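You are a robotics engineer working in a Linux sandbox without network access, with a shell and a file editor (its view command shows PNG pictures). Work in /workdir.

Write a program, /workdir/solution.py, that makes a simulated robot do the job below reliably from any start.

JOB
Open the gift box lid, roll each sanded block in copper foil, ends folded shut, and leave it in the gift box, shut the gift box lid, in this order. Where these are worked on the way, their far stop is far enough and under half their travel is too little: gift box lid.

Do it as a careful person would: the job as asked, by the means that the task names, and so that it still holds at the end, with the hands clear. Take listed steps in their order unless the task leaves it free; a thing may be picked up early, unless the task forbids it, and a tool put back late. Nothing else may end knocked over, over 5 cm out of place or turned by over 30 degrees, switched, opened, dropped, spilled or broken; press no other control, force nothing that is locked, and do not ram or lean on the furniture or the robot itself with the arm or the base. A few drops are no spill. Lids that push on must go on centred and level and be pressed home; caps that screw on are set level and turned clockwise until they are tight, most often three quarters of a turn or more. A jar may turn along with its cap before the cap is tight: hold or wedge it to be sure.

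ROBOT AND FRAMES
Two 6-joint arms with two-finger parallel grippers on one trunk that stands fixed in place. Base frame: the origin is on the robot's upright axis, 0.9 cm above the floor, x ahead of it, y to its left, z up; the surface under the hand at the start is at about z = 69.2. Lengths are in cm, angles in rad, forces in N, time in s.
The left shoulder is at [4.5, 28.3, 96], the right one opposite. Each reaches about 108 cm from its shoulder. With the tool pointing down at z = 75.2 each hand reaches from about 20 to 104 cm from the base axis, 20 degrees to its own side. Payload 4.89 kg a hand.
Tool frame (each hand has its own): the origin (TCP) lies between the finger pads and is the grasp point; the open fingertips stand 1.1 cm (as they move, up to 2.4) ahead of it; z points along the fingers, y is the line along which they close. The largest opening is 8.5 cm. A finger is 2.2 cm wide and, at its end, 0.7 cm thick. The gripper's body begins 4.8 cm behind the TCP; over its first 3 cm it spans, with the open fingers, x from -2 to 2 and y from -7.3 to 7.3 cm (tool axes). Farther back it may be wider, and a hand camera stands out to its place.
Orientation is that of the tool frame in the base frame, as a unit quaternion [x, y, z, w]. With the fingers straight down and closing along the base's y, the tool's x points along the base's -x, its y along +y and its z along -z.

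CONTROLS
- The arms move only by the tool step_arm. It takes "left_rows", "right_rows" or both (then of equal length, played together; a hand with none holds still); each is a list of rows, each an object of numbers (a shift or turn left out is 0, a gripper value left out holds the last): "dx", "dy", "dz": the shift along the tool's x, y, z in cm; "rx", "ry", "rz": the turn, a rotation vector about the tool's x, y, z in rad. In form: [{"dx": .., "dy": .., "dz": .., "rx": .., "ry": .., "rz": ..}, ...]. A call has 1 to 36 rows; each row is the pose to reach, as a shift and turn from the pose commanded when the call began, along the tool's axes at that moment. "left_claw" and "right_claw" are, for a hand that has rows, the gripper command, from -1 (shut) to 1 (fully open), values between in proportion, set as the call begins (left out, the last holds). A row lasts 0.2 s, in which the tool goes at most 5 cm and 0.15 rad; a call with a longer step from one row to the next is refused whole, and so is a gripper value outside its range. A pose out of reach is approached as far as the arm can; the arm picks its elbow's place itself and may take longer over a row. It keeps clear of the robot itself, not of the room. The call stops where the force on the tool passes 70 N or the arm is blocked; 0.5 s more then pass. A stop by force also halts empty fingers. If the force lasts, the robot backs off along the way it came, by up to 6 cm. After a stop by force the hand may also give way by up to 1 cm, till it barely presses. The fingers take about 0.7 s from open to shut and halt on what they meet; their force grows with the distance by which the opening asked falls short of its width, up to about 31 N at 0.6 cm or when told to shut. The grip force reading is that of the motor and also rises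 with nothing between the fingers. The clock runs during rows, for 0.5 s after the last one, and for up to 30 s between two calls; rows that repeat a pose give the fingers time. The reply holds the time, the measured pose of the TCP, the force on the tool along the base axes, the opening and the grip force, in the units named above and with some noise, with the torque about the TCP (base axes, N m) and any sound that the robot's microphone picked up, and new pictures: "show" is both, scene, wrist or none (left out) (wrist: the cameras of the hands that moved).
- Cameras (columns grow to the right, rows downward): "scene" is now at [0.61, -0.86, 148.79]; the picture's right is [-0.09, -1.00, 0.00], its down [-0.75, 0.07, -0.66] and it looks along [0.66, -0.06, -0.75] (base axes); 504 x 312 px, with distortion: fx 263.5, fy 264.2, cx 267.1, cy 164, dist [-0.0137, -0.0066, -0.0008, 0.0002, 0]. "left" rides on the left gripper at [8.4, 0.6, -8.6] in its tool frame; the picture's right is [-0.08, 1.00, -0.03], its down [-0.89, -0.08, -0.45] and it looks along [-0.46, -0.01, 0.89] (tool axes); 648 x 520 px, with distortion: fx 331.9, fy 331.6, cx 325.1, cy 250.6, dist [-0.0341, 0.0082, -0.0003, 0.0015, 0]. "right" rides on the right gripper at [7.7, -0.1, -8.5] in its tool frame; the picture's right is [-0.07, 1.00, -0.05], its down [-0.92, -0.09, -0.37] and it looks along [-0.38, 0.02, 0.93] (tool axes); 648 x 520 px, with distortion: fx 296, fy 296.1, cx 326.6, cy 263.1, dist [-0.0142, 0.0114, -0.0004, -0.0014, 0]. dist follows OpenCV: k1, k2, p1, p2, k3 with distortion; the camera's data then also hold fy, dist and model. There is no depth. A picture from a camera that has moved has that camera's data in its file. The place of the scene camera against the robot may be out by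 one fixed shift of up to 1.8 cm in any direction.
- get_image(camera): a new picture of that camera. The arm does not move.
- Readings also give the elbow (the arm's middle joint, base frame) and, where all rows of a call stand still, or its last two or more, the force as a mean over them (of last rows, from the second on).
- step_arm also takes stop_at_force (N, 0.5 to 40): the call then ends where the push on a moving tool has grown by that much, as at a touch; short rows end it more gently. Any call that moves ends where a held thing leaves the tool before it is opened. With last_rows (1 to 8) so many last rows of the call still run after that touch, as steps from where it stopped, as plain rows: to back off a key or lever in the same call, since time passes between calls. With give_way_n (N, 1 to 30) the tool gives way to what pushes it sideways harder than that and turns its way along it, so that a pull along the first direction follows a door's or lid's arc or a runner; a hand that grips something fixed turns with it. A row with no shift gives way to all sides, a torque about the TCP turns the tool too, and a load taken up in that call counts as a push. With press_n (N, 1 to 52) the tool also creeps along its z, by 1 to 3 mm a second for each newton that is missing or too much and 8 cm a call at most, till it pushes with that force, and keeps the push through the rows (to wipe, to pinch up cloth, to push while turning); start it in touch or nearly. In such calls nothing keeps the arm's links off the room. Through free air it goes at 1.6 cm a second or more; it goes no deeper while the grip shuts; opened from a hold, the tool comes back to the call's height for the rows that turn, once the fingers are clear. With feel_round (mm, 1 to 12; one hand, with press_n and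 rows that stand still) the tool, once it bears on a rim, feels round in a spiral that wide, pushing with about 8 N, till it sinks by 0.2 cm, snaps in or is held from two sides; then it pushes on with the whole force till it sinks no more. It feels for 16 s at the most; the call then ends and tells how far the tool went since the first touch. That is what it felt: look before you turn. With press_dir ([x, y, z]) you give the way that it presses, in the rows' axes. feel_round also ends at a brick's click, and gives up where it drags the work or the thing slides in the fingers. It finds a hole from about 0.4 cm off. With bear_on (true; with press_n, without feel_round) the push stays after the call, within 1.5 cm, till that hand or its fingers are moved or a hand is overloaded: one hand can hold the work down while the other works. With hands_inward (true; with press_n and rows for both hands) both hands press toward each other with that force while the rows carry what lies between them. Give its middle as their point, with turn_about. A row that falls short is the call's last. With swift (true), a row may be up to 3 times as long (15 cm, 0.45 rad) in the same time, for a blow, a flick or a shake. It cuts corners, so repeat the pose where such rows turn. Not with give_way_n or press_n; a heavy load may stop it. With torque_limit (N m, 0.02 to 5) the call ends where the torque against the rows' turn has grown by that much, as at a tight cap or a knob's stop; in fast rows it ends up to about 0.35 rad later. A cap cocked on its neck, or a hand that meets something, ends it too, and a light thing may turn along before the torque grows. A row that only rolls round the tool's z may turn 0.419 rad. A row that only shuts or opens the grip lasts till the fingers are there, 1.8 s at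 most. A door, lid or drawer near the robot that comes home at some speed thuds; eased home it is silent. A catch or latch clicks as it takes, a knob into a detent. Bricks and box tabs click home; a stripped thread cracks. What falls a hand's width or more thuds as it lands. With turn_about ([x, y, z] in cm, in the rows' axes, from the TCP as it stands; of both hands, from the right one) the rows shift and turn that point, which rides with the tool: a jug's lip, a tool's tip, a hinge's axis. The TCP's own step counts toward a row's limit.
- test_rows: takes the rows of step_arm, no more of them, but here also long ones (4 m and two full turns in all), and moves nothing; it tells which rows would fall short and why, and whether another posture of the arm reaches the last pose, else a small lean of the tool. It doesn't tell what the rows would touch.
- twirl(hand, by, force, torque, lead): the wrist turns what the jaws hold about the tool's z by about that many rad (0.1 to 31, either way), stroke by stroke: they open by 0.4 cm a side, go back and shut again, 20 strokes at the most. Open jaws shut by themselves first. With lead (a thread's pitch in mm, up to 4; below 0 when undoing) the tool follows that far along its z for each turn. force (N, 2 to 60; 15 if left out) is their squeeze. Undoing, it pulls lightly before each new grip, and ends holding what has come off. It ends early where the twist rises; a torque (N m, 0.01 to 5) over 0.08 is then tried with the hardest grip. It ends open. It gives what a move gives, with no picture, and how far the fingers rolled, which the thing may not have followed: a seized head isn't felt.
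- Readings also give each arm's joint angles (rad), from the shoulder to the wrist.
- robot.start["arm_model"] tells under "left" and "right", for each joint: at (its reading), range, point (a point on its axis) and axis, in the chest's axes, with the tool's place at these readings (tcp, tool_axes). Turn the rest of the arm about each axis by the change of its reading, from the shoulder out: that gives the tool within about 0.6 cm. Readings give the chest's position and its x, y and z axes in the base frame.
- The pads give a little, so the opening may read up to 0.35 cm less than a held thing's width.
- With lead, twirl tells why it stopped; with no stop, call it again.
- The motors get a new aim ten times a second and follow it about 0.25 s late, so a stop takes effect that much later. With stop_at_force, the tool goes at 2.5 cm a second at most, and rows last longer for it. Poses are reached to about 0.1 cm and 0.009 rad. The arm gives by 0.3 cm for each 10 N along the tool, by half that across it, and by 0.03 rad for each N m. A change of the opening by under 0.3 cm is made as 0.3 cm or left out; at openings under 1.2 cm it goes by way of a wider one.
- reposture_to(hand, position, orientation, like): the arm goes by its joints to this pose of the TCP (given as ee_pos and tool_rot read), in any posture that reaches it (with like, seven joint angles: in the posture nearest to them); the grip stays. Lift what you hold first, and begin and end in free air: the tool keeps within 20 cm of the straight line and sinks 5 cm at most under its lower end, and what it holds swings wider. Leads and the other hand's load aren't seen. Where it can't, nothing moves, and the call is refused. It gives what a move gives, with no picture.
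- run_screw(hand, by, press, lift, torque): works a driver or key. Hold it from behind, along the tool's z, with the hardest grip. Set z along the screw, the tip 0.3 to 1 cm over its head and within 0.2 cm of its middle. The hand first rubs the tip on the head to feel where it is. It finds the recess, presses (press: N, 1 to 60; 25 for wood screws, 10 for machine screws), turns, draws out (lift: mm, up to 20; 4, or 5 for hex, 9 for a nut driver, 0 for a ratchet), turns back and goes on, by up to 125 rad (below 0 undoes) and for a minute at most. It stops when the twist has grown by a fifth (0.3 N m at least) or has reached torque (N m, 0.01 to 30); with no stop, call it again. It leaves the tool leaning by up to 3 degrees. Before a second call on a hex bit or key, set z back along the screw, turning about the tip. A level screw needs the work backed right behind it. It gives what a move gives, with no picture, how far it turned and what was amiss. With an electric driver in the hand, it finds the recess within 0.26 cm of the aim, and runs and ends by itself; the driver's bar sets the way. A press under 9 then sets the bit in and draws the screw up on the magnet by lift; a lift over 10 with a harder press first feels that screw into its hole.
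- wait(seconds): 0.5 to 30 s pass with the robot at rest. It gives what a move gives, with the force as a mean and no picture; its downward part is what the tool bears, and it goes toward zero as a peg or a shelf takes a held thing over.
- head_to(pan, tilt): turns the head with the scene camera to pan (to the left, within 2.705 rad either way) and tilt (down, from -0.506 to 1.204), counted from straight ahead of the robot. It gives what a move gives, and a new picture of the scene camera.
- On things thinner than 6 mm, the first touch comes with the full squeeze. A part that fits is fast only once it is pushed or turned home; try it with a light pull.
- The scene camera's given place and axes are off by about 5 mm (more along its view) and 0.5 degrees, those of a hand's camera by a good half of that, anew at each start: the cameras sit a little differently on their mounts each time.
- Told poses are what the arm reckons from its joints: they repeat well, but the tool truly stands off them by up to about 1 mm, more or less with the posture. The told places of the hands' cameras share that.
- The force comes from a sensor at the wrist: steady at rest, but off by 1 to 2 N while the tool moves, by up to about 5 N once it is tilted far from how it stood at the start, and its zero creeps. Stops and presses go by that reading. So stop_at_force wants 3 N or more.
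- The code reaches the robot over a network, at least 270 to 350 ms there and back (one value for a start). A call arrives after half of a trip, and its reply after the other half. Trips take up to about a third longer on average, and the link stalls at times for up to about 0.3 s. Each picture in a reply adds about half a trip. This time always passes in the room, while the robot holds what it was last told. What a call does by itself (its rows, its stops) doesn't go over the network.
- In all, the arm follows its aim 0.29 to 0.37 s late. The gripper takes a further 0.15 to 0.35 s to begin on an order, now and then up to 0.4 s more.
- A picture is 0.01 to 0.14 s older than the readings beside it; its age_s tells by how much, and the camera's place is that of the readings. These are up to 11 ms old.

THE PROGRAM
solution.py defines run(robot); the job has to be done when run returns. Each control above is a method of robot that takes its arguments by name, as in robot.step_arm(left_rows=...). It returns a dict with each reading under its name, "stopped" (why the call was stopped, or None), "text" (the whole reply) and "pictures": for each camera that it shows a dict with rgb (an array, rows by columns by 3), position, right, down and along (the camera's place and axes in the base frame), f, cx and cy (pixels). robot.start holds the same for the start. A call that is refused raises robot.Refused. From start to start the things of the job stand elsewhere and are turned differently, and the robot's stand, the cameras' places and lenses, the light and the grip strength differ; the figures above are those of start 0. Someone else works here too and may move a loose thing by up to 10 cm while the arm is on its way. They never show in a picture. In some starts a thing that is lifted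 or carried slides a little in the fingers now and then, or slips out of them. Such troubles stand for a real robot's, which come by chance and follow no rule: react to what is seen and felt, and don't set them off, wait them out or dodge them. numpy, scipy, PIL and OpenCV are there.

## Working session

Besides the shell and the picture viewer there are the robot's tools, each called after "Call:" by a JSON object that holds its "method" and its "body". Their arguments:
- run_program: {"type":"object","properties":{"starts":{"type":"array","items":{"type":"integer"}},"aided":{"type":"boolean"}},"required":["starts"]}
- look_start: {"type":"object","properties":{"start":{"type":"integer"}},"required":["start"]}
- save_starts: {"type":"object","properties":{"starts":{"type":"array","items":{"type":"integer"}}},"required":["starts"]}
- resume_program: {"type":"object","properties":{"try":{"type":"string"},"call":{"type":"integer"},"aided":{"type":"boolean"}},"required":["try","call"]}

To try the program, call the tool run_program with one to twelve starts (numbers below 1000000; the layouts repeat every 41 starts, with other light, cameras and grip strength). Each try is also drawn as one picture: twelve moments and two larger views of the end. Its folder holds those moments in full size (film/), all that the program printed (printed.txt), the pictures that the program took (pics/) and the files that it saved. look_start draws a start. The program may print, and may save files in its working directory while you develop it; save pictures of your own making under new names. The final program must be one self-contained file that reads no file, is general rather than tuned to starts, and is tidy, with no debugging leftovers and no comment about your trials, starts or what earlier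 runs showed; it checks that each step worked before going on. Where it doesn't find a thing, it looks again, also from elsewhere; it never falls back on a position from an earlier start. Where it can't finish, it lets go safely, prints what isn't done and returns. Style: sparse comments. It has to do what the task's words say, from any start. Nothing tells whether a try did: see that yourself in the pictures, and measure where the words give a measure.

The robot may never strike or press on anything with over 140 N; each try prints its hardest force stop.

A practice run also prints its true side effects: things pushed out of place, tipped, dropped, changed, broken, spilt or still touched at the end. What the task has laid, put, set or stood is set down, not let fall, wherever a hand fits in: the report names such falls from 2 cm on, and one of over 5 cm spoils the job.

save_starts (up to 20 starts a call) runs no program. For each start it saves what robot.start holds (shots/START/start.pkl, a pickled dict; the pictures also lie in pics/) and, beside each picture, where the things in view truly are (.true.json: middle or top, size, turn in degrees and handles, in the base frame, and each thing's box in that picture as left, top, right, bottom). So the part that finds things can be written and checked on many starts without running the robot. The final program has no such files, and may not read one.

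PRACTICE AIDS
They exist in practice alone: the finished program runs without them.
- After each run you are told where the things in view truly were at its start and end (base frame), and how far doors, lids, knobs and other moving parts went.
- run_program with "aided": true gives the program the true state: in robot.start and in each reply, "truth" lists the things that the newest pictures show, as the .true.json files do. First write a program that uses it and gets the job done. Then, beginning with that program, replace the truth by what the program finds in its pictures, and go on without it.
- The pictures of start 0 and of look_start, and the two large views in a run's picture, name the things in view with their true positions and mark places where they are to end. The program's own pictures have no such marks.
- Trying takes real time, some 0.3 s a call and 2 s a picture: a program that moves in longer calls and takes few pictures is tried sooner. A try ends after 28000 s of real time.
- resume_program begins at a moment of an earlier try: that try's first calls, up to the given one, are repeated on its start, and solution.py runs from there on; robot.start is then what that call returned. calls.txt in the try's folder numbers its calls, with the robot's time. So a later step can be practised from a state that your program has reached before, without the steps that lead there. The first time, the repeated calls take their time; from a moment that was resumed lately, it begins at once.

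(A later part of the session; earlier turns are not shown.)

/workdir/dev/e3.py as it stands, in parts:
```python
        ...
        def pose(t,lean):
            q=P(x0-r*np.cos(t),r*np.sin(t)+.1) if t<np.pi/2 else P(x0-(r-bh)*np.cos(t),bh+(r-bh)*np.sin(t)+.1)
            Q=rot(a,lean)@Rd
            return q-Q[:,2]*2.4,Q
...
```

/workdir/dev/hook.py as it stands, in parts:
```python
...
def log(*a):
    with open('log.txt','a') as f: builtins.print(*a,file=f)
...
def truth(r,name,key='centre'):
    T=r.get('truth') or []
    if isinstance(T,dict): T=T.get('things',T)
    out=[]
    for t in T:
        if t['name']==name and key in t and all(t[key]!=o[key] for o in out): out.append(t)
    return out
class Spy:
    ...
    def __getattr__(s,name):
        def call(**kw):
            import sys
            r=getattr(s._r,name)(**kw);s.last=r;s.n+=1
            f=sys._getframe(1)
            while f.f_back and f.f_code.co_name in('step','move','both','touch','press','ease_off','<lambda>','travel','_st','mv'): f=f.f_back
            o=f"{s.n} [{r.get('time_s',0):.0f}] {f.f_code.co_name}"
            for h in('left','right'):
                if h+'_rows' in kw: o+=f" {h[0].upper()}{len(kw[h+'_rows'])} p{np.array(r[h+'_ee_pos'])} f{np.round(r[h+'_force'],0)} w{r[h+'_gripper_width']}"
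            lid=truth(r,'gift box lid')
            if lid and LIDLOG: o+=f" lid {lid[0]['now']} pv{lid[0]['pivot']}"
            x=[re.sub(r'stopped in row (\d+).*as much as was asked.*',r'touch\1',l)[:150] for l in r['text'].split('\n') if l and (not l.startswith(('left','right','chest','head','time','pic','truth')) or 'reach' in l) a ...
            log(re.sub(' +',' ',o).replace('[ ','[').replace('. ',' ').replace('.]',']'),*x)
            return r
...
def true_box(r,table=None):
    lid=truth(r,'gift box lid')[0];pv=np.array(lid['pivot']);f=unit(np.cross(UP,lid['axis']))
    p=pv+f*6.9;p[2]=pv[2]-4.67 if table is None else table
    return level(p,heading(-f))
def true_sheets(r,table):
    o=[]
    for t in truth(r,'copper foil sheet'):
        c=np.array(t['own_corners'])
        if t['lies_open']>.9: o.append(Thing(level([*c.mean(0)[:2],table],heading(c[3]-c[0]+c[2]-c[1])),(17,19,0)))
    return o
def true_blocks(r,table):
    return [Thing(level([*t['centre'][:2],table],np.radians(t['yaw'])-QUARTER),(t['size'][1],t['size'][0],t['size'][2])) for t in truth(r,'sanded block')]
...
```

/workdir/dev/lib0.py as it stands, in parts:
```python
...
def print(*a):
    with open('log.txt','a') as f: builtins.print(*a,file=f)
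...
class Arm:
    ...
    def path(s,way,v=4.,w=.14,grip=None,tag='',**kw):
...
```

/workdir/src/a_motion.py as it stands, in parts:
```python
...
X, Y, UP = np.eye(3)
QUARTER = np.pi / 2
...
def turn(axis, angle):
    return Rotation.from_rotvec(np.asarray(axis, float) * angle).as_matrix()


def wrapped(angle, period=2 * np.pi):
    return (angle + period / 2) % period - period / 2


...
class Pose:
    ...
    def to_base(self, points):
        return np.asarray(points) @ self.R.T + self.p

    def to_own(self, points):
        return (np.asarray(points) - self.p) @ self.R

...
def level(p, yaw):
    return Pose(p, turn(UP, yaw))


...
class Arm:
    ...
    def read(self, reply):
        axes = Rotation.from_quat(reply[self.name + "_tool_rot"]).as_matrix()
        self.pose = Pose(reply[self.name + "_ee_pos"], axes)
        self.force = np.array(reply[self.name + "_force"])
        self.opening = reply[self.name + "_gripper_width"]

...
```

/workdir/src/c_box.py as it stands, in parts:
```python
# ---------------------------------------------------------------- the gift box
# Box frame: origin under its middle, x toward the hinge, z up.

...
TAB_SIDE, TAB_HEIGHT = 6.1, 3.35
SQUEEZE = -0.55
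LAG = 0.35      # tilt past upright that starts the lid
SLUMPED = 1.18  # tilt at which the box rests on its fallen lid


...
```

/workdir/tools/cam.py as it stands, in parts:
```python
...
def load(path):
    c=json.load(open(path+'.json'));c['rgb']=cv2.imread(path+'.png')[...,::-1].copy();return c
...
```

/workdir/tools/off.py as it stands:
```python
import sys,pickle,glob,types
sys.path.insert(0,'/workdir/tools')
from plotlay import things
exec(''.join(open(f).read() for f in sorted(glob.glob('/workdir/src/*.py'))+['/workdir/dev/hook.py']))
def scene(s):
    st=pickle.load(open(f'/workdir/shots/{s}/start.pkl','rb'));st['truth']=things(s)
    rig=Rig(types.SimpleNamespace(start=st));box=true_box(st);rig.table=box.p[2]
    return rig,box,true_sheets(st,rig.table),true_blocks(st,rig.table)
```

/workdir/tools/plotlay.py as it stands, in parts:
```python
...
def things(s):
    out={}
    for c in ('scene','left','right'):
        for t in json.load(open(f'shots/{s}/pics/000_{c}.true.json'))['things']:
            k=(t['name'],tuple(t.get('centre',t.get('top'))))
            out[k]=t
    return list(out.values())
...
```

View /tmp/m.png

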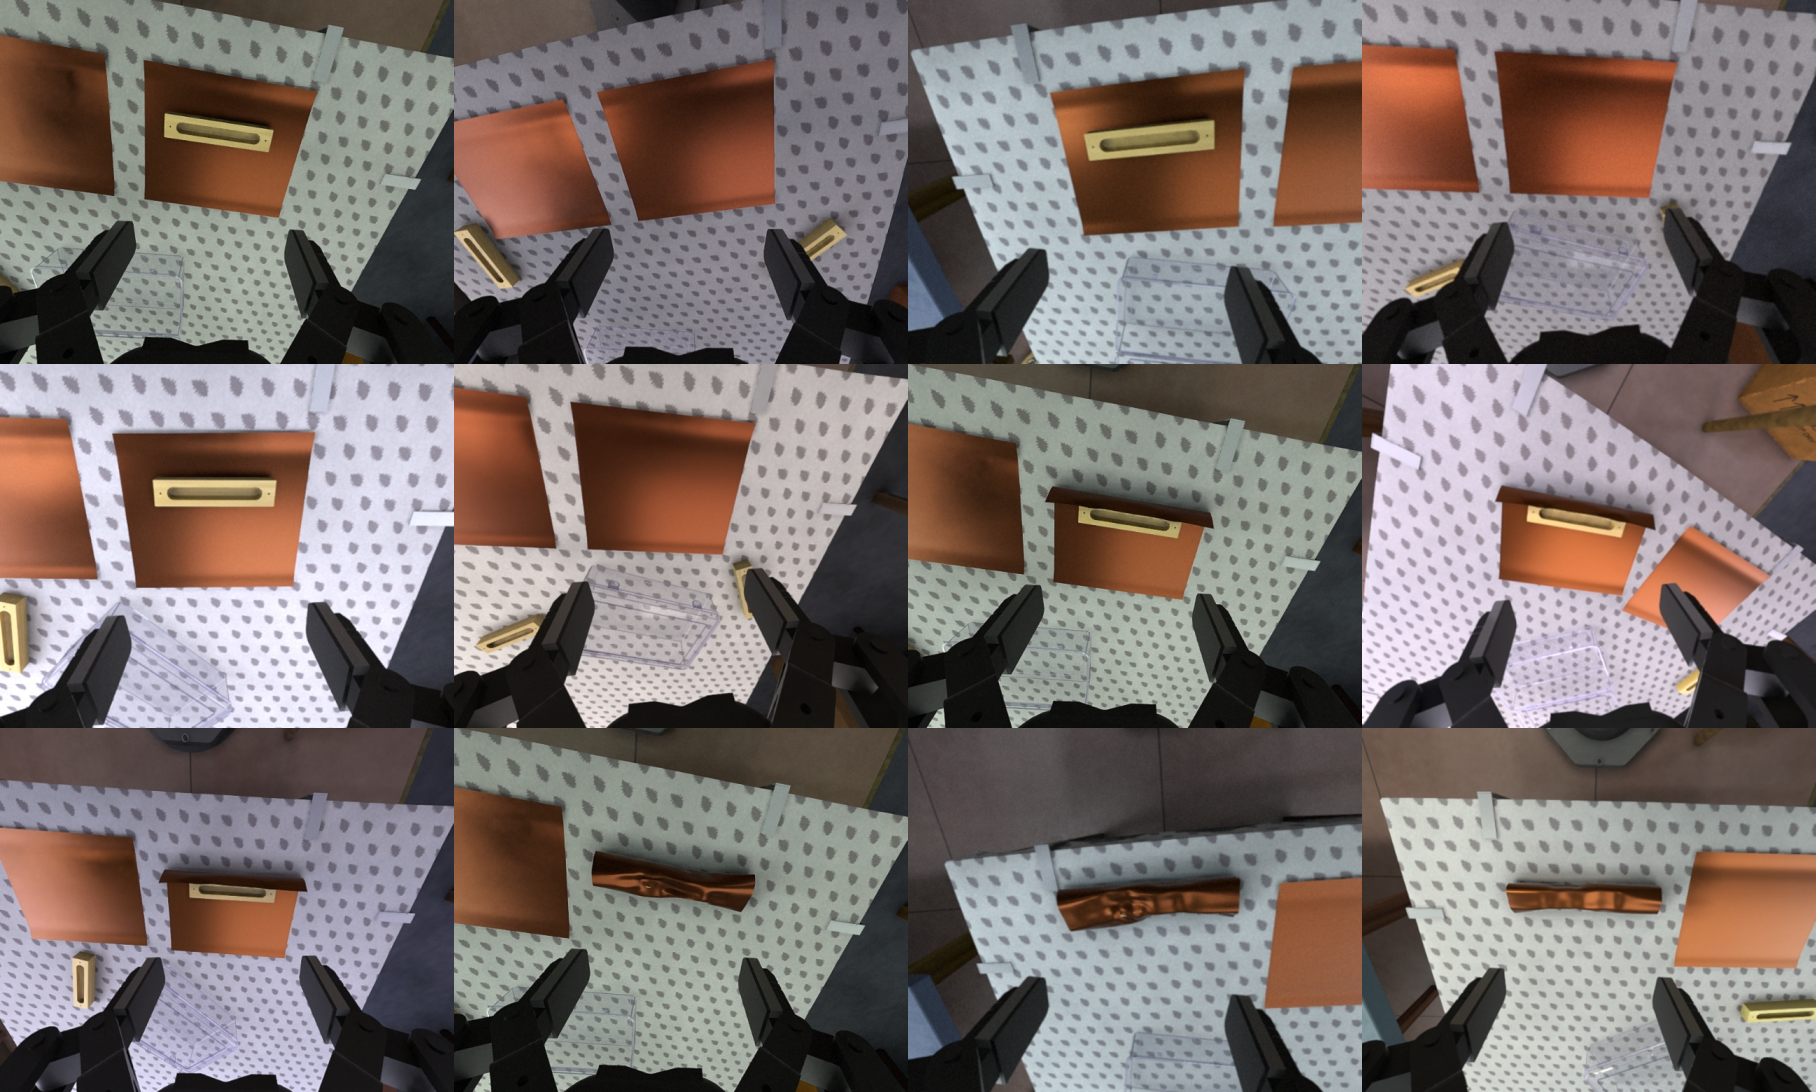

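```bash
cd /workdir && cat > src/b_sight.py <<'E'
# ---------------------------------------------------------------- sight

class Thing:
    """A block, sheet or parcel on the table, with its long side along its own y."""

    def __init__(self, pose, size):
        self.pose, self.size = pose, np.array(size, float)

    def outline(self):
        s = np.linspace(-0.5, 0.5, 9)
        rim = [(a, b, 0) for a in s for b in s if max(abs(a), abs(b)) == 0.5]
        return self.pose.to_base(rim * self.size)


def grid(middle, half, step):
    s = np.arange(-half, half + step / 2, step)
    return middle + np.stack(np.meshgrid(s, s, [0], indexing="ij"), -1)[:, :, 0]


class View:
    """A picture of the table round a point, with its hues taken relative to the cloth."""

    def __init__(self, picture, point, shift=0.0):
        self.picture, self.point = picture, point
        self.camera = Pose(picture["position"], np.column_stack([picture[k] for k in ("right", "down", "along")]))
        self.camera += shift
        r, g, b = np.log(cv2.GaussianBlur(np.float32(picture["rgb"]), (0, 0), 0.7) + 6).transpose(2, 0, 1)
        tones = np.stack([g, r - g, b - (r + g) / 2])
        seen = np.array([self.sample(tone, grid(point, 25, 0.7)).ravel() for tone in tones])
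        pale = seen[:, (seen[0] > 0) & (abs(seen[1:]) < 0.25).all(0)]
        cloth = np.median(pale[:, pale[0] >= np.median(pale[0])], axis=1)
        self.light, self.red, self.blue = tones - cloth[:, None, None]

    def pixels(self, points):
        own = self.camera.to_own(points)
        x, y = own[..., 0] / own[..., 2], own[..., 1] / own[..., 2]
        k1, k2, p1, p2, _ = self.picture["dist"]
        r = np.minimum(x * x + y * y, 2.5)
        gain = 1 + k1 * r + k2 * r * r + 2 * (p1 * y + p2 * x)
        return np.stack([self.picture["fy"] * (y * gain + p1 * r) + self.picture["cy"],
                         self.picture["f"] * (x * gain + p2 * r) + self.picture["cx"]])

    def sample(self, image, points):
        return ndimage.map_coordinates(np.float32(image), self.pixels(points), order=1)

E
cat > tools/data.py <<'E'
import sys;sys.path.insert(0,'/workdir/tools')
from off import *
def wrist(tag,runs='05[3-9]'):
    for f in sorted(glob.glob(f'/workdir/runs/{runs}_*/s*_{tag}.pkl')):
        c,T,name,p,R,table=pickle.load(open(f,'rb'));c={k:np.array(v) if isinstance(v,list) else v for k,v in c.items()}
        c['rgb']=cv2.imread(f[:-3]+'png')[...,::-1].copy()
        point=p+R[:,2]*(table-p[2])/R[2,2]
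        yield f[14:-4],c,{'truth':T},point
def scenes():
    for s in sorted(int(d.split('/')[-1]) for d in glob.glob('/workdir/shots/*')):
        rig,box,sh,bl=scene(s);yield s,rig.robot.start['pictures']['scene'],rig,box,sh,bl
E
cat > /tmp/v4.py <<'E'
import sys;sys.path.insert(0,'/workdir/tools')
from data import *
D={k:[] for k in('foil','block','cloth','floor','sfoil','sblock')}
def pts(t,k=.45,z=0):
    a,b=np.meshgrid(*[np.linspace(-k,k,12)]*2);return t.pose.to_base(np.stack([a.ravel(),b.ravel(),a.ravel()*0+z],-1)*t.size)
def add(k,v,P):
    S=np.array([v.sample(i,P) for i in(v.light,v.red,v.blue)]).T;D[k].append(S[S[:,0]!=0])
for f,c,T,pt in itertools.chain(wrist('sheet'),wrist('block')):
    v=View(c,pt);bl=true_blocks(T,pt[2])
    for s in true_sheets(T,pt[2]):
        if np.linalg.norm(s.pose.p-pt)<4:
            if not any(np.linalg.norm(b.pose.p-pt)<9 for b in bl): add('foil',v,pts(s))
            add('floor',v,pts(s)-s.pose.R[:,0]*24);add('cloth',v,pts(Thing(s.pose*Pose(-X*11),(3,19,0))))
    for b in bl:
        if np.linalg.norm(b.pose.p-pt)<6: add('block',v,pts(b,.42,1))
for s,c,rig,box,sh,bl in scenes():
    v=View(c,np.array([70,0,69.5]))
    for t in sh:add('sfoil',v,pts(t,.35))
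    for t in bl:add('sblock',v,pts(t,.4,1))
im=np.full((500,1200,3),255,np.uint8)
for (k,a),col in zip(D.items(),[(0,0,255),(0,200,200),(0,160,0),(90,90,90),(255,0,255),(255,120,0)]):
    a=np.vstack(a);print(k,len(a),*np.percentile(a,[.2,2,50,98,99.8],axis=0).T)
    for l,r,b in a[::2]:
        cv2.circle(im,(int(100+r*300+600*(k[0]=='s')),int(50-b*300)),0,col)
cv2.imwrite('/tmp/m.png',im)
E
python3 /tmp/v4.py
```

```text
foil 6336 [-1.81 -1.69 -1.06 -0.39 -0.34] [0.26 0.52 0.57 0.68 0.72] [-1.06 -0.99 -0.78 -0.6  -0.18]
block 11808 [-1.61 -1.05 -0.19  0.18  0.26] [0.02 0.06 0.12 0.22 0.58] [-0.99 -0.75 -0.46 -0.29 -0.06]
cloth 11250 [-0.6  -0.48 -0.09  0.01  0.04] [-0.03 -0.02 -0.    0.04  0.05] [-0.03 -0.01  0.    0.04  0.06]
floor 338 [-1.72 -1.46 -0.76 -0.39 -0.07] [-0.02 -0.01  0.14  0.21  0.23] [-0.66 -0.24 -0.17  0.01  0.03]
sfoil 13824 [-1.6  -1.53 -0.75 -0.34 -0.32] [0.21 0.42 0.52 0.63 0.68] [-1.02 -0.94 -0.67 -0.51 -0.2 ]
sblock 13824 [-0.81 -0.7  -0.21  0.05  0.13] [0.01 0.03 0.09 0.14 0.16] [-0.7  -0.57 -0.37 -0.1  -0.03]
```

View /tmp/m.png

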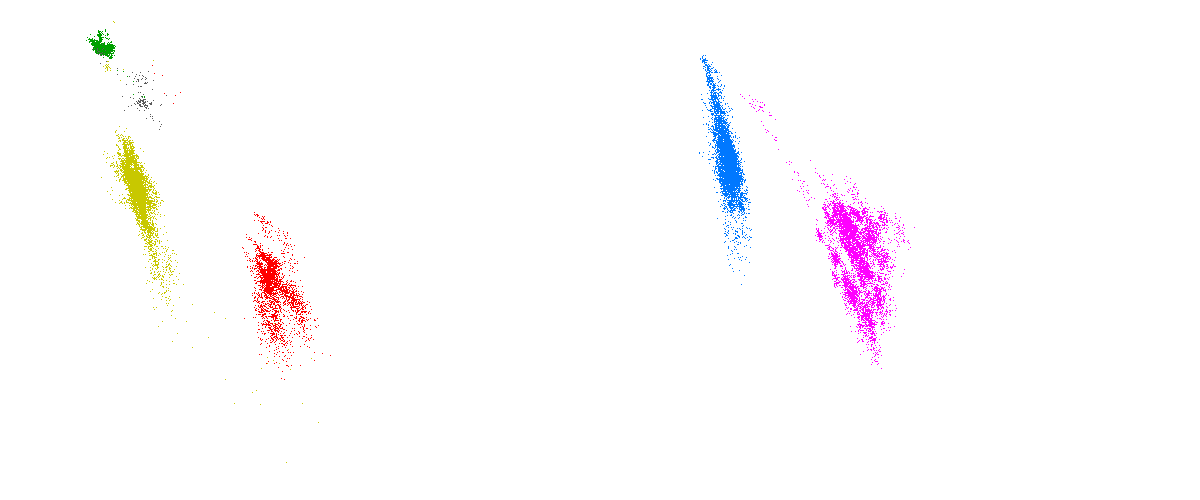

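```bash
cd /workdir && grep -h "SEE tube" runs/05[45]_*/log.txt | sed 's/array//; s/  */ /g' ; python3 - <<'E'
import re
s=open('src/b_sight.py').read()
s=s.replace('''class Thing:''','''BLOCK = (2.6, 12.0, 1.8)
SHEET = (17.0, 19.0, 0.1)
# Box frame: origin under its middle, x toward the hinge, z up.
HALF = (6.68, 9.92)
HINGE = np.array([6.9, 0, 4.67])
LID_DEPTH, LID_LENGTH, LID_TRAVEL = 1.3, 13.7, 3.05
TAB_SIDE = 6.1
SLUMPED = 1.18  # tilt at which the box rests on its fallen lid
# The ways the box can rest, as its tilt and the lid's angle.
SHUT, OPEN, ON_BACK, ON_LID = STATES = (0, 0), (0, LID_TRAVEL), (QUARTER, 0), (SLUMPED, 2.02)


class Thing:''')
s=s.replace('''class View:''','''def about(point, angle):
    return Pose(point, turn(Y, angle)) * Pose(-point)


def wireframe(state):
    """Points on the lines of the clear box that show up bluish: its rims and the grooves in floor and lid."""
    def ring(x, y, z):
        along_x = [(a, b, z) for a in np.linspace(1 - x, x - 1, 9) for b in (-y, y)]
        return np.array(along_x + [(a, b, z) for a in (-x, x) for b in np.linspace(1 - y, y - 1, 14)]) - X * 0.15

    tilt, angle = state
    lid = np.vstack([ring(4.75, 7.85, 5.9), ring(6.6, 9.95, 4.9)][:2 if angle else 1])
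    base = np.vstack([ring(6.6, 9.95, 4.6), ring(4.75, 7.85, 0.1)])
    return about(X * HALF[0], tilt).to_base(np.vstack([base, about(HINGE, angle).to_base(lid)]))


class View:''')
s=s.replace('''        self.light, self.red, self.blue = tones - cloth[:, None, None]
''','''        self.light, self.red, self.blue = light, red, blue = tones - cloth[:, None, None]
        self.copper = (red > 0.27) & (red > -0.45 * blue)
        self.wood = (blue < -0.17) & (red < -0.42 * blue) & (light > -1.5)
        self.cloth = (abs(red) < 0.07) & (abs(blue - 0.06) < 0.14) & (light > -0.8)
        self.tint = np.where(self.cloth, blue, 0)
''')
s+='''    def things(self, mask, height, half=24, step=0.08):
        """The patches of a mask, as cuboids of this height."""
        points = grid(self.point + UP * height, half, step)
        plan = cv2.morphologyEx(np.uint8(self.sample(mask, points) > 0.5), cv2.MORPH_OPEN, np.ones((5, 5)))
        drop = self.camera.p[2] - self.point[2]
        found = []
        for contour in cv2.findContours(plan, cv2.RETR_EXTERNAL, cv2.CHAIN_APPROX_NONE)[0]:
            rim = points[contour[:, 0, 1], contour[:, 0, 0]]
            _, sides, angle = cv2.minAreaRect(np.float32(rim[:, :2]))
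            frame = level(self.camera.p - UP * drop, wrapped(np.radians(angle) + QUARTER * (sides[0] > sides[1]), np.pi))
            own = frame.to_own(rim)[:, :2]
            # A side that faces the camera shows down to its lower edge.
            low, high = own.min(0), own.max(0)
            low, high = np.maximum(low, low * drop / (drop - height)), np.minimum(high, high * drop / (drop - height))
            found.append(Thing(frame * Pose((*(low + high) / 2, 0)), (*high - low, height)))
        return found

    def covered(self, thing):
        """The share of a thing's top that shows foil."""
        return self.sample(self.copper, thing.pose.to_base(grid(UP, 0.45, 0.05) * thing.size)).mean()

    def box(self):
        """The pose and state of the box that best fit the bluish lines, after how well they do."""
        ridges = cv2.morphologyEx(self.tint, cv2.MORPH_TOPHAT, np.ones((13, 13)))
        ridges = np.minimum(ridges - np.median(ridges[self.cloth]), 0.05) / 0.05
        ridges = np.where(ndimage.binary_erosion(self.cloth, iterations=2), ridges - 0.15, 0)
        step, middle = 0.2, self.point + UP * HINGE[2]
        plan = np.pad(cv2.GaussianBlur(self.sample(ridges, grid(middle, 40, step)), (0, 0), 1.2), 1)
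        shifts = np.arange(-13, 13.1, 0.5)
        fits = []
        for state, half_turn in itertools.product(STATES, (0, np.pi)):
            wires, options = wireframe(state), []
            for yaw in np.linspace(-QUARTER, QUARTER, 40) + half_turn:
                rays = level(self.point, yaw).to_base(wires) - self.camera.p
                scale = (middle - self.camera.p)[2] / rays[:, 2:]
                i, j = (np.clip(((rays[:, k:k + 1] + shifts) * scale + (self.camera.p - middle)[k] + 40) / step + 1.5,
                                0, len(plan) - 1).astype(int) for k in (0, 1))
                scores = plan[i[:, :, None], j[:, None, :]].sum(0)
                options.append((scores.max(), *shifts[[*np.unravel_index(scores.argmax(), scores.shape)]], yaw))
            guess = np.array(max(options)[1:])

            def pose(v):
                return level(self.point + (*v[:2], 0), v[2])

            fit = minimize(lambda v: -self.sample(ridges, pose(v).to_base(wires)).sum(), guess, method="Nelder-Mead",
                           options={"initial_simplex": [guess, *guess + np.diag((0.2, 0.2, 0.03))], "xatol": 0.003})
            fits.append((-fit.fun, pose(fit.x), state))
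        return fits

'''
open('src/b_sight.py','w').write(s)
s=open('src/c_box.py').read()
a=s.index('# Box frame');b=s.index('SQUEEZE =')
s=s[:a]+'\n'+s[b:]
s=s.replace("SLUMPED = 1.18  # tilt at which the box rests on its fallen lid\n","")
open('src/c_box.py','w').write(s)
E
cat > /tmp/v5.py <<'E'
import sys;sys.path.insert(0,'/workdir/tools')
from data import *
import collections
E=collections.defaultdict(list)
for f,c,T,pt in itertools.chain(wrist('sheet'),wrist('block')):
    v=View(c,pt);key=f.split('/')[0]+('L' if pt[1]>0 else 'R')
    for kind,tr,mask,h in(('s',true_sheets(T,pt[2]),v.copper,.1),('b',true_blocks(T,pt[2]),v.wood,1.8)):
        for t in tr:
            if np.linalg.norm(t.pose.p-pt)<5:
                g=min(v.things(mask,h),key=lambda g:np.linalg.norm(g.pose.p-t.pose.p)+np.linalg.norm(g.size-t.size))
                E[key].append((kind,np.r_[(g.pose.p-t.pose.p)[:2],wrapped(g.pose.yaw-t.pose.yaw,np.pi),(g.size-t.size)[:2]]))
R={'s':[],'b':[]}
for k,a in E.items():
    m=np.median([e for kk,e in a if kk=='s'] or [a[0][1]],0)*[1,1,0,0,0]
    for kk,e in a:R[kk].append(np.r_[e[:2],e-m])
np.set_printoptions(precision=3)
for k,a in R.items():print(k,len(a));print(np.percentile(a,[0,10,50,90,100],axis=0))
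E
python3 /tmp/v5.py
```

```text
SEE tube [0.3 8.9 2.2] [ 1. -8.6 2.5] [-0.5 -9.8 0.1] [0.3 9. 0.1] [([ 0.1, -0.1, 1.3])]
SEE tube [-0.7 9.3 3.1] [-0.1 -8.5 2.8] [-0. -9.4 0.1] [-0.6 9.5 0. ] [([ 0., -0., 1.])]
SEE tube [1.2 8.7 1.8] [ 0.8 -8.5 2.5] [-0.1 -8.8 0. ] [-1.5 9.9 0. ] [([0. , 0.2, 1. ])]
SEE tube [-0.6 9.2 2.4] [ 0.2 -8.7 1.7] [ -2.2 -10.7 0.1] [0.4 8. 0. ] [([-0. , -0. , 1.1])]
SEE tube [-0.2 8.9 2.1] [-0.6 -9. 2.5] [ -0.3 -10.1 0.1] [ 0.9 8.7 -0.1] [([-0. , -0.2, 1.2])]
SEE tube [-0.2 8.7 2.2] [ 0.3 -9.1 2.1] [ 1.2 -9.5 0.2] [-0.6 9.4 0.1] [([ 0.1, -0.1, 1.2])]
SEE tube [-0.1 9. 2.8] [-0.1 -9. 2.1] [ 0.1 -9.5 -0. ] [-0.8 9.3 -0. ] [([-0.1, -0.1, 1.1])]
SEE tube [0. 8.1 2.8] [ 0.9 -7.1 2.3] [ 1.2 -8.9 0. ] [-1.7 9.5 0.1] [([0.3, 0.5, 1.1])]
SEE tube [0.1 8.9 2.5] [-0. -9.1 2.3] [ 1.1 -9.6 -0. ] [ 1. 9.3 -0. ] [([-0. , -0. , 1.1])]
SEE tube [-1.4 8.9 1.9] [ 0.1 -9. 1.8] [ 1.5 -7.4 0.5] [-1.9 10.8 0.4] [([0.1, 0.9, 1.3])]
SEE tube [1.3 8.5 2.4] [ 0.8 -8.3 2. ] [-0.5 -9.8 0. ] [0.4 9.1 0. ] [([0.1, 0.1, 1.2])]
SEE tube [0.6 7.2 0.6] [-0. -8.6 2.8] [ 0.1 -10. 0.1] [0.1 8.9 0.1] [([ 0.1, -0.9, 1.2])]
s 82
[[-5.157 -1.091 -5.203 -0.973 -0.017 -9.9   -0.544]
 [-0.221 -0.409 -0.019 -0.021 -0.004 -0.241 -0.35 ]
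 [ 0.028 -0.148  0.     0.     0.003  0.176  0.062]
 [ 0.327  0.119  0.022  0.025  0.009  0.474  0.423]
 [ 0.522  0.219  0.108  0.066  0.012  0.604  0.492]]
b 82
[[-0.328 -0.458 -0.167 -0.18  -0.175 -0.183 -0.523]
 [-0.298 -0.361 -0.123 -0.114 -0.014 -0.031 -0.168]
 [ 0.006 -0.174 -0.045 -0.025 -0.001  0.186  0.066]
 [ 0.359  0.108  0.091  0.086  0.012  0.319  0.318]
 [ 0.726  0.36   0.68   0.477  0.019  0.842  0.836]]
```

```bash
cd /workdir && cat > /tmp/v6.py <<'E'
import sys;sys.path.insert(0,'/workdir/tools')
from data import *
ims=[]
for f,c,T,pt in itertools.chain(wrist('sheet'),wrist('block')):
    v=View(c,pt)
    for kind,tr,mask,h in(('s',true_sheets(T,pt[2]),v.copper,.1),('b',true_blocks(T,pt[2]),v.wood,1.8)):
        for t in tr:
            if np.linalg.norm(t.pose.p-pt)<5:
                g=min(v.things(mask,h),key=lambda g:np.linalg.norm(g.pose.p-t.pose.p)+np.linalg.norm(g.size-t.size))
                if abs(wrapped(g.pose.yaw-t.pose.yaw,np.pi))>.025 or abs(g.size-t.size)[0]>(.45 if kind=='b' else .8):
                    print(f,kind,g.size-t.size,round(wrapped(g.pose.yaw-t.pose.yaw,np.pi),3))
                    G=grid(t.pose.p+UP*h,11 if kind=='s' else 7.7,.1 if kind=='s' else .07)
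                    im=np.dstack([v.sample(c['rgb'][...,k],G) for k in(2,1,0)]).astype(np.uint8)
                    ims.append(np.vstack([im,np.dstack([np.uint8(v.sample(mask,G)>.5)*255]*3)]))
cv2.imwrite('/tmp/m.png',np.hstack(ims[:9]))
E
python3 /tmp/v6.py
```

```text
053_start5/s08_sheet b [ 0.83 -0.06  0.1 ] -0.175
053_start5/s09_sheet s [-9.9   0.49  0.1 ] -0.017
053_start5/s09_sheet b [0.68 0.04 0.1 ] -0.113
053_start5/s10_sheet b [0.84 0.1  0.1 ] -0.125
053_start5/s11_sheet b [0.73 0.35 0.1 ] -0.132
053_start5/s12_sheet b [0.7  0.62 0.1 ] -0.087
053_start5/s13_sheet b [0.62 0.74 0.1 ] -0.085
053_start5/s14_sheet b [0.67 0.84 0.1 ] -0.089
```

View /tmp/m.png

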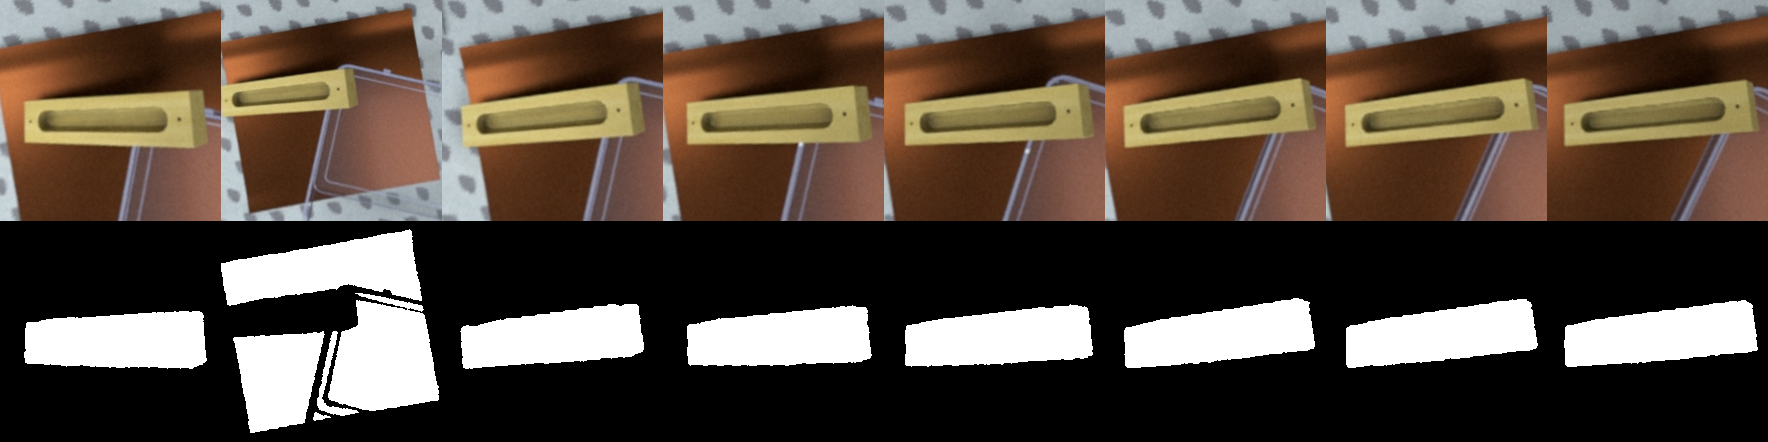

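```bash
cd /workdir && python3 - <<'E'
s=open('src/b_sight.py').read()
s=s.replace('''            guess = np.array(max(options)[1:])

            def pose(v):
                return level(self.point + (*v[:2], 0), v[2])

            fit = minimize(lambda v: -self.sample(ridges, pose(v).to_base(wires)).sum(), guess, method="Nelder-Mead",
                           options={"initial_simplex": [guess, *guess + np.diag((0.2, 0.2, 0.03))], "xatol": 0.003})
            fits.append((-fit.fun, pose(fit.x), state))
''','''            _, dx, dy, yaw = max(options)
            guess = np.array([*self.point + (dx, dy, 0), yaw])
            fit = minimize(lambda v: 20 * (v[2] - guess[2]) ** 4 - self.sample(ridges, level(v[:3], v[3]).to_base(wires)).sum(), guess, method="Nelder-Mead",
                           options={"initial_simplex": [guess, *guess + np.diag((0.2, 0.2, 0.3, 0.03))], "xatol": 0.003, "fatol": 0.02})
            fits.append((-fit.fun, level(fit.x[:3], fit.x[3]), state))
''').replace("np.float32(image), self","np.asarray(image, np.float32), self").replace("ridges - 0.15, 0)","ridges - 0.15, 0).astype(np.float32)")
open('src/b_sight.py','w').write(s)
E
cat > /tmp/v7.py <<'E'
import sys;sys.path.insert(0,'/workdir/tools')
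from data import *
import time
out=[];t0=time.time()
for f,c,T,pt in wrist('box'):
    v=View(c,pt);b=true_box(T,pt[2]);lid=truth(T,'gift box lid')[0];dz=lid['pivot'][2]-4.67-pt[2]
    fits=sorted(v.box(),key=lambda a:-a[0]);sc,p,st=fits[0]
    other=max(a[0] for a in fits if a[2]!=st);flip=max(a[0] for a in fits[1:] if a[2]==st)
    out.append((f,lid['now'],dz,STATES.index(st),sc,other,flip,*b.to_own(p.p),wrapped(p.yaw-b.yaw,np.pi),abs(wrapped(p.yaw-b.yaw))>1.5,*p.p,p.yaw))
pickle.dump(out,open('/tmp/box.pkl','wb'));print((time.time()-t0)/len(out))
A=np.array([o[1:12] for o in out],float)
for name,m in(('shut',(A[:,0]<10)&(abs(A[:,1])<.5)),('open',(A[:,0]>170)&(abs(A[:,1])<.5))):
    print(name,m.sum(),'state sc other flip dx dy dz dyaw flipped');print(np.percentile(A[m,2:],[0,10,50,90,100],axis=0),A[m,-1].sum())
for o,a in zip(out,A):
    if abs(a[1])>.5 or 10<a[0]<170: print(o[0],a[:6])
E
python3 /tmp/v7.py
```

```text
0.4271678767114315
shut 78 state sc other flip dx dy dz dyaw flipped
[[  0.    28.95  18.05   0.88 -12.72  -0.71  -0.45  -0.02   0.  ]
 [  0.    35.27  23.41  25.45  -0.73  -0.53  -0.3   -0.01   0.  ]
 [  0.    47.45  31.88  45.6    0.11  -0.16   0.33  -0.     1.  ]
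 [  1.    58.52  41.66  57.78   1.23   0.33   0.65   0.     1.  ]
 [  3.    68.77  45.24  68.76  13.75   1.53   0.83   0.01   1.  ]] 45.0
open 25 state sc other flip dx dy dz dyaw flipped
[[ 0.   34.41 26.77  5.8  -3.49 -2.12 -0.39 -0.03  0.  ]
 [ 1.   36.28 28.51 16.07 -3.03 -0.41 -0.22 -0.02  0.  ]
 [ 1.   41.99 35.3  31.57  0.06 -0.23  0.21 -0.01  0.  ]
 [ 3.   54.4  38.35 39.17 14.06  0.33  0.43  0.02  1.  ]
 [ 3.   58.18 40.67 44.69 14.35  0.71  0.72  0.02  1.  ]] 9.0
053_start35/s07_box [115.7   -3.2    3.    28.07  17.93  -0.  ]
053_start35/s12_box [115.7   -3.2    3.    50.23  16.71   6.54]
053_start5/s05_box [115.8   -3.2    0.    35.69  33.59  30.05]
```

```bash
cd /workdir && cat >> tools/data.py <<'E'
def calibrated(tag,runs='05[3-9]'):
    cache={}
    for f,c,T,pt in wrist(tag,runs):
        run=f.split('/')[0];key=run,round(float(c['f']),2)
        if run not in cache:
            cache[run]=1;eq={}
            for g in sorted(glob.glob(f'/workdir/runs/{run}/s*.pkl'))[:14]:
                k,TT,name,p,R,table=pickle.load(open(g,'rb'));k={a:np.array(v) if isinstance(v,list) else v for a,v in k.items()};k['rgb']=cv2.imread(g[:-3]+'png')[...,::-1].copy()
                q=p+R[:,2]*(table-p[2])/R[2,2];v=View(k,q);TT={'truth':TT}
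                for tr,mask,h in((true_sheets(TT,table),v.copper,.1),(true_blocks(TT,table),v.wood,1.8)):
                    for m in v.things(mask,h,34,.1):
                        for t in tr:
                            if np.linalg.norm(m.pose.p-t.pose.p)<1.3 and abs(m.size-t.size).max()<.7:
                                r=(m.pose.p-v.camera.p);J=np.c_[np.eye(2),r[:2]/-r[2]]@v.camera.R
                                e=eq.setdefault((run,round(float(k['f']),2)),[]);e+=list(np.c_[J,(t.pose.p-m.pose.p)[:2]])
                                if h<1:e.append(np.r_[v.camera.R[2]*19/-r[2],19-m.size[1]])
            for kk,e in eq.items():
                e=np.vstack([e,np.c_[np.eye(3)*.1,np.zeros(3)]]);cache[kk]=np.linalg.lstsq(e[:,:3],e[:,3],rcond=None)[0]
        if key in cache:
            c['position']=c['position']+np.column_stack([c[k] for k in('right','down','along')])@cache[key];yield f,c,T,pt
E
cat > /tmp/v8.py <<'E'
import sys;sys.path.insert(0,'/workdir/tools')
from data import *
import os
if not os.path.exists('/tmp/cal.pkl'): pickle.dump(list(calibrated('box')),open('/tmp/cal.pkl','wb'))
D=pickle.load(open('/tmp/cal.pkl','rb'));print(len(D))
acc={}
for f,c,T,pt in D:
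    v=View(c,pt);b=true_box(T,pt[2]);lid=truth(T,'gift box lid')[0];dz=lid['pivot'][2]-4.67-pt[2]
    if abs(dz)>.5 or 1<lid['now']<170: continue
    op=lid['now']>90
    rid=np.minimum(cv2.morphologyEx(v.tint,cv2.MORPH_TOPHAT,np.ones((13,13))),.12)
    for n,(fr,z) in enumerate([(b,5.9),(b,4.7),(b,.1)] if not op else [(b*about(HINGE,3.054),5.9),(b,4.6),(b,.1)]):
        acc.setdefault((op,n),[]).append(v.sample(rid,fr.to_base(grid(UP*z,11,.04)[70:-70])))
im=np.vstack([np.hstack([np.mean(acc[op,n],0) for n in range(3)]) for op in(False,True)])
cv2.imwrite('/tmp/m.png',np.clip(im*2600,0,255).astype(np.uint8))
from scipy.signal import find_peaks
for k,a in acc.items():
    m=np.mean(a,0);px=m[:,200:350].mean(1);py=m[140:270].mean(0)
    print(k,len(a),[(round(-8.2+i*.04,2),int(px[i]*1e3)) for i in find_peaks(px,prominence=.006)[0].tolist()],[(round(-11+i*.04,2),int(py[i]*1e3)) for i in find_peaks(py,prominence=.006)[0].tolist()])
E
python3 /tmp/v8.py
```

```text
99
(False, 0) 39 [(-6.68, 42), (-5.2, 37), (3.68, 11), (4.92, 32), (5.96, 41)] [(-9.56, 36), (-8.12, 39), (8.08, 53), (9.6, 52)]
(False, 1) 39 [(-6.72, 55), (-5.2, 27), (4.24, 13), (5.56, 26), (6.76, 47)] [(-10.08, 56), (-8.52, 44), (-7.32, 15), (8.2, 31), (10.04, 54)]
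(False, 2) 39 [(-6.36, 36), (-5.28, 33), (-4.44, 21), (-2.72, 15), (5.28, 20), (6.96, 20)] [(-9.72, 29), (-8.68, 21), (8.6, 37), (10.52, 32)]
(True, 0) 25 [(-7.96, 24), (-6.92, 25), (-5.48, 39), (4.88, 44), (6.36, 74)] [(-10.6, 23), (-10.0, 28), (-8.44, 39), (8.36, 37), (9.96, 32), (10.56, 27)]
(True, 1) 25 [(-6.68, 56), (-5.72, 26), (3.32, 20), (4.28, 22), (6.84, 72)] [(-10.08, 38), (-8.24, 22), (-7.36, 20), (7.4, 16), (8.2, 21), (10.04, 50)]
(True, 2) 25 [(-6.44, 61), (-5.32, 33), (5.32, 23), (6.36, 23)] [(-9.76, 23), (-8.68, 21), (8.64, 26), (9.72, 35)]
```

View /tmp/m.png

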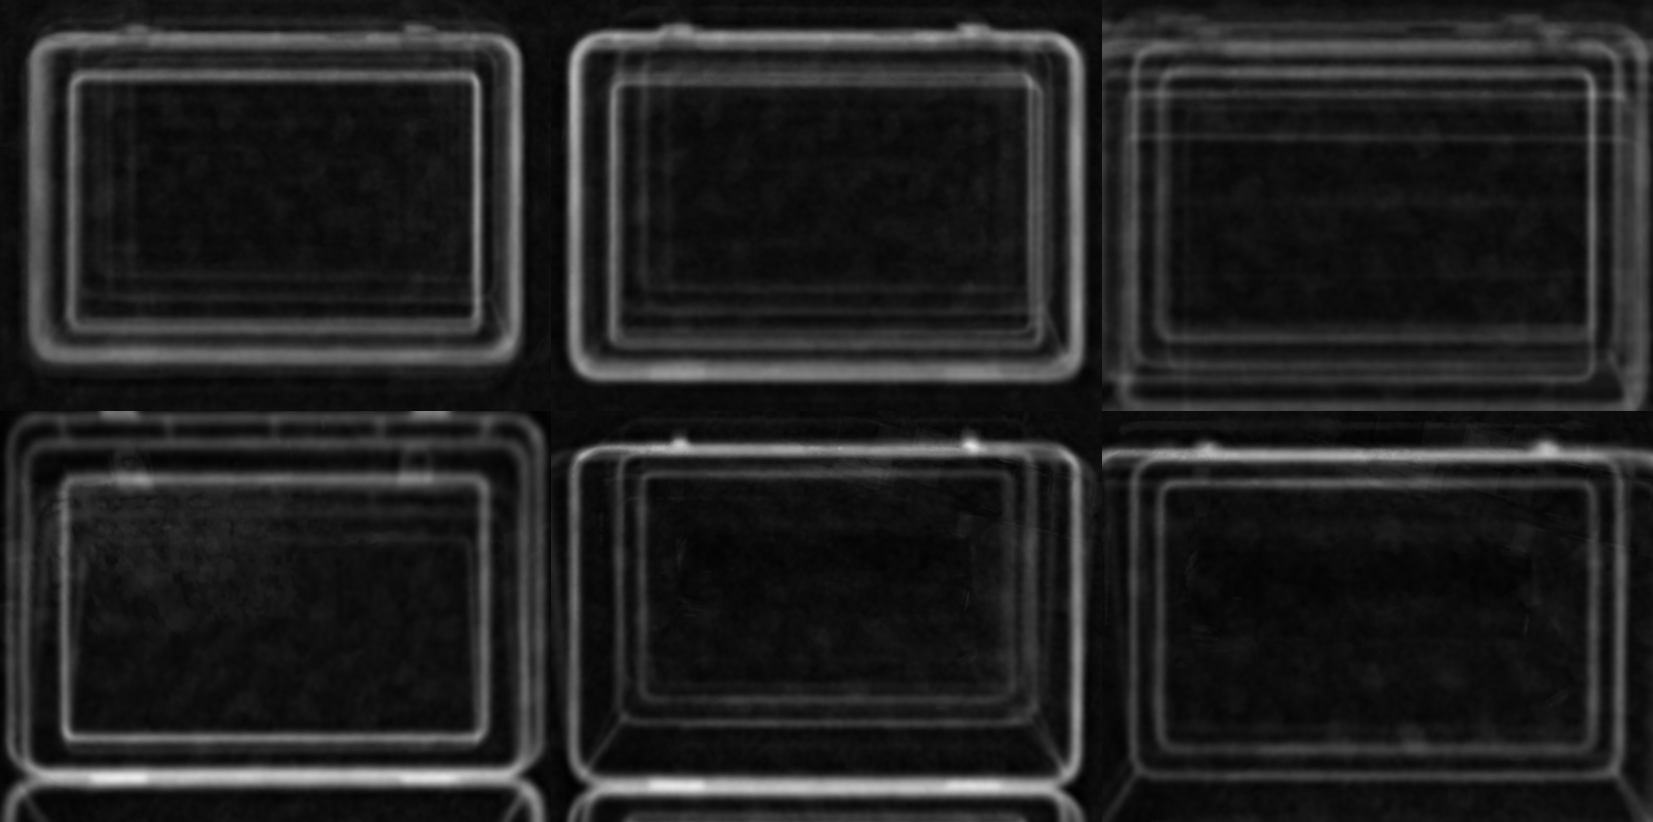

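```bash
cd /workdir && cat > /tmp/v9.py <<'E'
import sys;sys.path.insert(0,'/workdir/tools')
from data import *
D=pickle.load(open('/tmp/cal.pkl','rb'));I=[]
def ring(x,y,z): return np.array([(a,b,z) for a in np.linspace(1-x,x-1,9) for b in(-y,y)]+[(a,b,z) for a in(-x,x) for b in np.linspace(1-y,y-1,14)])
seen=set()
for f,c,T,pt in D:
    v=View(c,pt);b=true_box(T,pt[2]);lid=truth(T,'gift box lid')[0];dz=lid['pivot'][2]-4.67-pt[2]
    key=(f.split('/')[0][4:],*np.round(b.p),round(b.yaw,1),lid['now']>90)
    if abs(dz)>.5 or 1<lid['now']<170 or key in seen: continue
    seen.add(key)
    I.append([v,np.minimum(cv2.morphologyEx(v.tint,cv2.MORPH_TOPHAT,np.ones((13,13))),.12).astype(np.float32),b,lid['now']>90])
print(len(I))
R={'fl':[6.75,10.05,4.7],'bg':[5.32,8.66,.1],'bo':[6.4,9.74,.1],'lg':[5.1,8.25,5.5],'lr':[6.7,10,4.8]}
def val(k,p,e,b=None):
    v,r,bb,op=e;b=b or bb
    if k[0]=='l' and op:b=b*about(HINGE,3.054)
    return v.sample(r,b.to_base(ring(*p))).mean()
def nm(f,x,d): x=np.array(x,float);return minimize(f,x,method='Nelder-Mead',options={'initial_simplex':[x,*x+np.diag(d)],'xatol':.005,'fatol':1e-4}).x
for it in range(3):
    for k in R: R[k]=nm(lambda p:-sum(val(k,p,e) for e in I if k!='lr' or e[3]),R[k],(.1,.1,.3))
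    print({k:(R[k],[int(1e3*np.mean([val(k,R[k],e) for e in I if e[3]==o])) for o in(0,1)]) for k in R})
    d=[]
    for e in I:
        x=nm(lambda q:-sum(val(k,R[k],e,e[2]*level((*q[:2],0),q[2])) for k in R),(0,0,0),(.1,.1,.01));e[2]=e[2]*level((*x[:2],0),x[2]);d.append(x)
    print(np.mean(d,0),np.std(d,0))
E
python3 /tmp/v9.py | sed 's/array//g; s/  */ /g'
```

```text
34
{'fl': (([ 6.76, 10.08, 4.59]), [51, 51]), 'bg': (([5.32, 8.64, 0.13]), [24, 22]), 'bo': (([6.39, 9.71, 0.12]), [27, 33]), 'lg': (([5.12, 8.27, 5.44]), [45, 35]), 'lr': (([ 6.93, 10.15, 4.89]), [35, 37])}
[-0.03 0. -0. ] [0.14 0.1 0.01]
{'fl': (([ 6.77, 10.08, 4.63]), [57, 53]), 'bg': (([5.33, 8.68, 0.02]), [26, 23]), 'bo': (([6.36, 9.68, 0.17]), [30, 35]), 'lg': (([5.12, 8.26, 5.46]), [53, 39]), 'lr': (([ 6.89, 10.16, 4.86]), [44, 39])}
[-0.01 -0. -0. ] [0.03 0.01 0. ]
{'fl': (([ 6.77, 10.07, 4.65]), [57, 53]), 'bg': (([5.33, 8.69, 0.02]), [26, 23]), 'bo': (([6.35, 9.68, 0.18]), [30, 35]), 'lg': (([5.12, 8.26, 5.48]), [54, 41]), 'lr': (([ 6.88, 10.15, 4.85]), [46, 39])}
[-0.01 0. -0. ] [0.02 0.01 0. ]
```

```bash
cd /workdir && python3 - <<'E'
s=open('src/b_sight.py').read()
s=s.replace("14)]) - X * 0.15","14)])").replace("[ring(4.75, 7.85, 5.9), ring(6.6, 9.95, 4.9)]","[ring(5.12, 8.26, 5.5), ring(6.88, 10.15, 4.85)]").replace("[ring(6.6, 9.95, 4.6), ring(4.75, 7.85, 0.1)]","[ring(6.77, 10.07, 4.65), ring(6.35, 9.68, 0.2), ring(5.33, 8.69, 0)]")
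open('src/b_sight.py','w').write(s)
s=open('/tmp/v7.py').read()
s=s.replace("in wrist('box')","in pickle.load(open('/tmp/cal.pkl','rb'))")
s+='''
D={d[0]:d for d in pickle.load(open('/tmp/cal.pkl','rb'))};R=[]
for o in out:
    if o[3]==0 and o[1]<10:
        f,c,T,pt=D[o[0]];v=View(c,pt);p=level(o[12:15],o[15]+np.pi*o[11]);row=[]
        for xs,zs in(((-7.15,),(3.4,4,4.6)),((-7.1,-7.3),(3.3,3.7,4.1,4.5)),((-7.3,),(3.3,3.7,4.1,4.5)),((-7.0,-7.2),(3.0,3.4,3.8))):
            P=np.array(list(itertools.product(xs,(-6.3,-5.9,-5.5,5.5,5.9,6.3),zs)))
            g=lambda p:np.dot([v.sample(v.tint,p.to_base(P+Y*d)).mean() for d in(-1.8,0,1.8)],(-.5,1,-.5))
            row+=[g(p),g(p)-g(p*level((0,0,0),np.pi))]
        R.append(row)
print(np.percentile(np.array(R)*1000,[0,3,10,50,100],axis=0))
'''
open('/tmp/v7.py','w').write(s)
E
python3 /tmp/v7.py
```

```text
0.5137370427449545
shut 71 state sc other flip dx dy dz dyaw flipped
[[  0.    35.56  18.62   0.29 -12.57  -1.    -0.56  -0.01   0.  ]
 [  0.    57.68  42.79  57.68  -0.45  -0.12  -0.19  -0.01   0.  ]
 [  0.    91.15  62.15  91.15   0.01  -0.03   0.07  -0.     0.  ]
 [  0.   114.31  80.18 114.31   0.14   0.06   0.29   0.01   1.  ]
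 [  3.   121.87  92.21 121.86   1.53   1.35   0.75   0.02   1.  ]] 14.0
open 25 state sc other flip dx dy dz dyaw flipped
[[  1.    43.3   39.15   0.31 -13.2   -1.01  -0.57  -0.03   0.  ]
 [  1.    46.44  41.61  34.74  -0.19  -0.32  -0.27  -0.01   0.  ]
 [  1.   125.71  66.65  75.33  -0.01  -0.03  -0.1   -0.     0.  ]
 [  1.   148.43  82.78  88.14   0.09   0.05   0.13   0.     0.  ]
 [  3.   155.08  88.28  91.91   0.12   0.63   0.15   0.01   0.  ]] 0.0
053_start35/s07_box [115.7   -3.2    3.    61.89  22.78  -0.  ]
053_start35/s12_box [115.7   -3.2    3.    83.22  23.01  -0.  ]
053_start5/s05_box [115.8   -3.2    1.    40.83  37.05  22.87]
[[ 21.37   7.76  19.87   9.12   3.55  -7.84  13.79  -2.98]
 [ 23.04   9.14  21.53  11.71  21.1   18.38  17.95   3.36]
 [ 34.55  29.99  34.67  27.23  28.9   23.21  22.73  18.9 ]
 [ 76.43  69.25  59.44  53.38  41.79  33.93  60.62  53.49]
 [106.52 100.94  85.57  79.98  82.59  78.53  87.91  86.49]]
```

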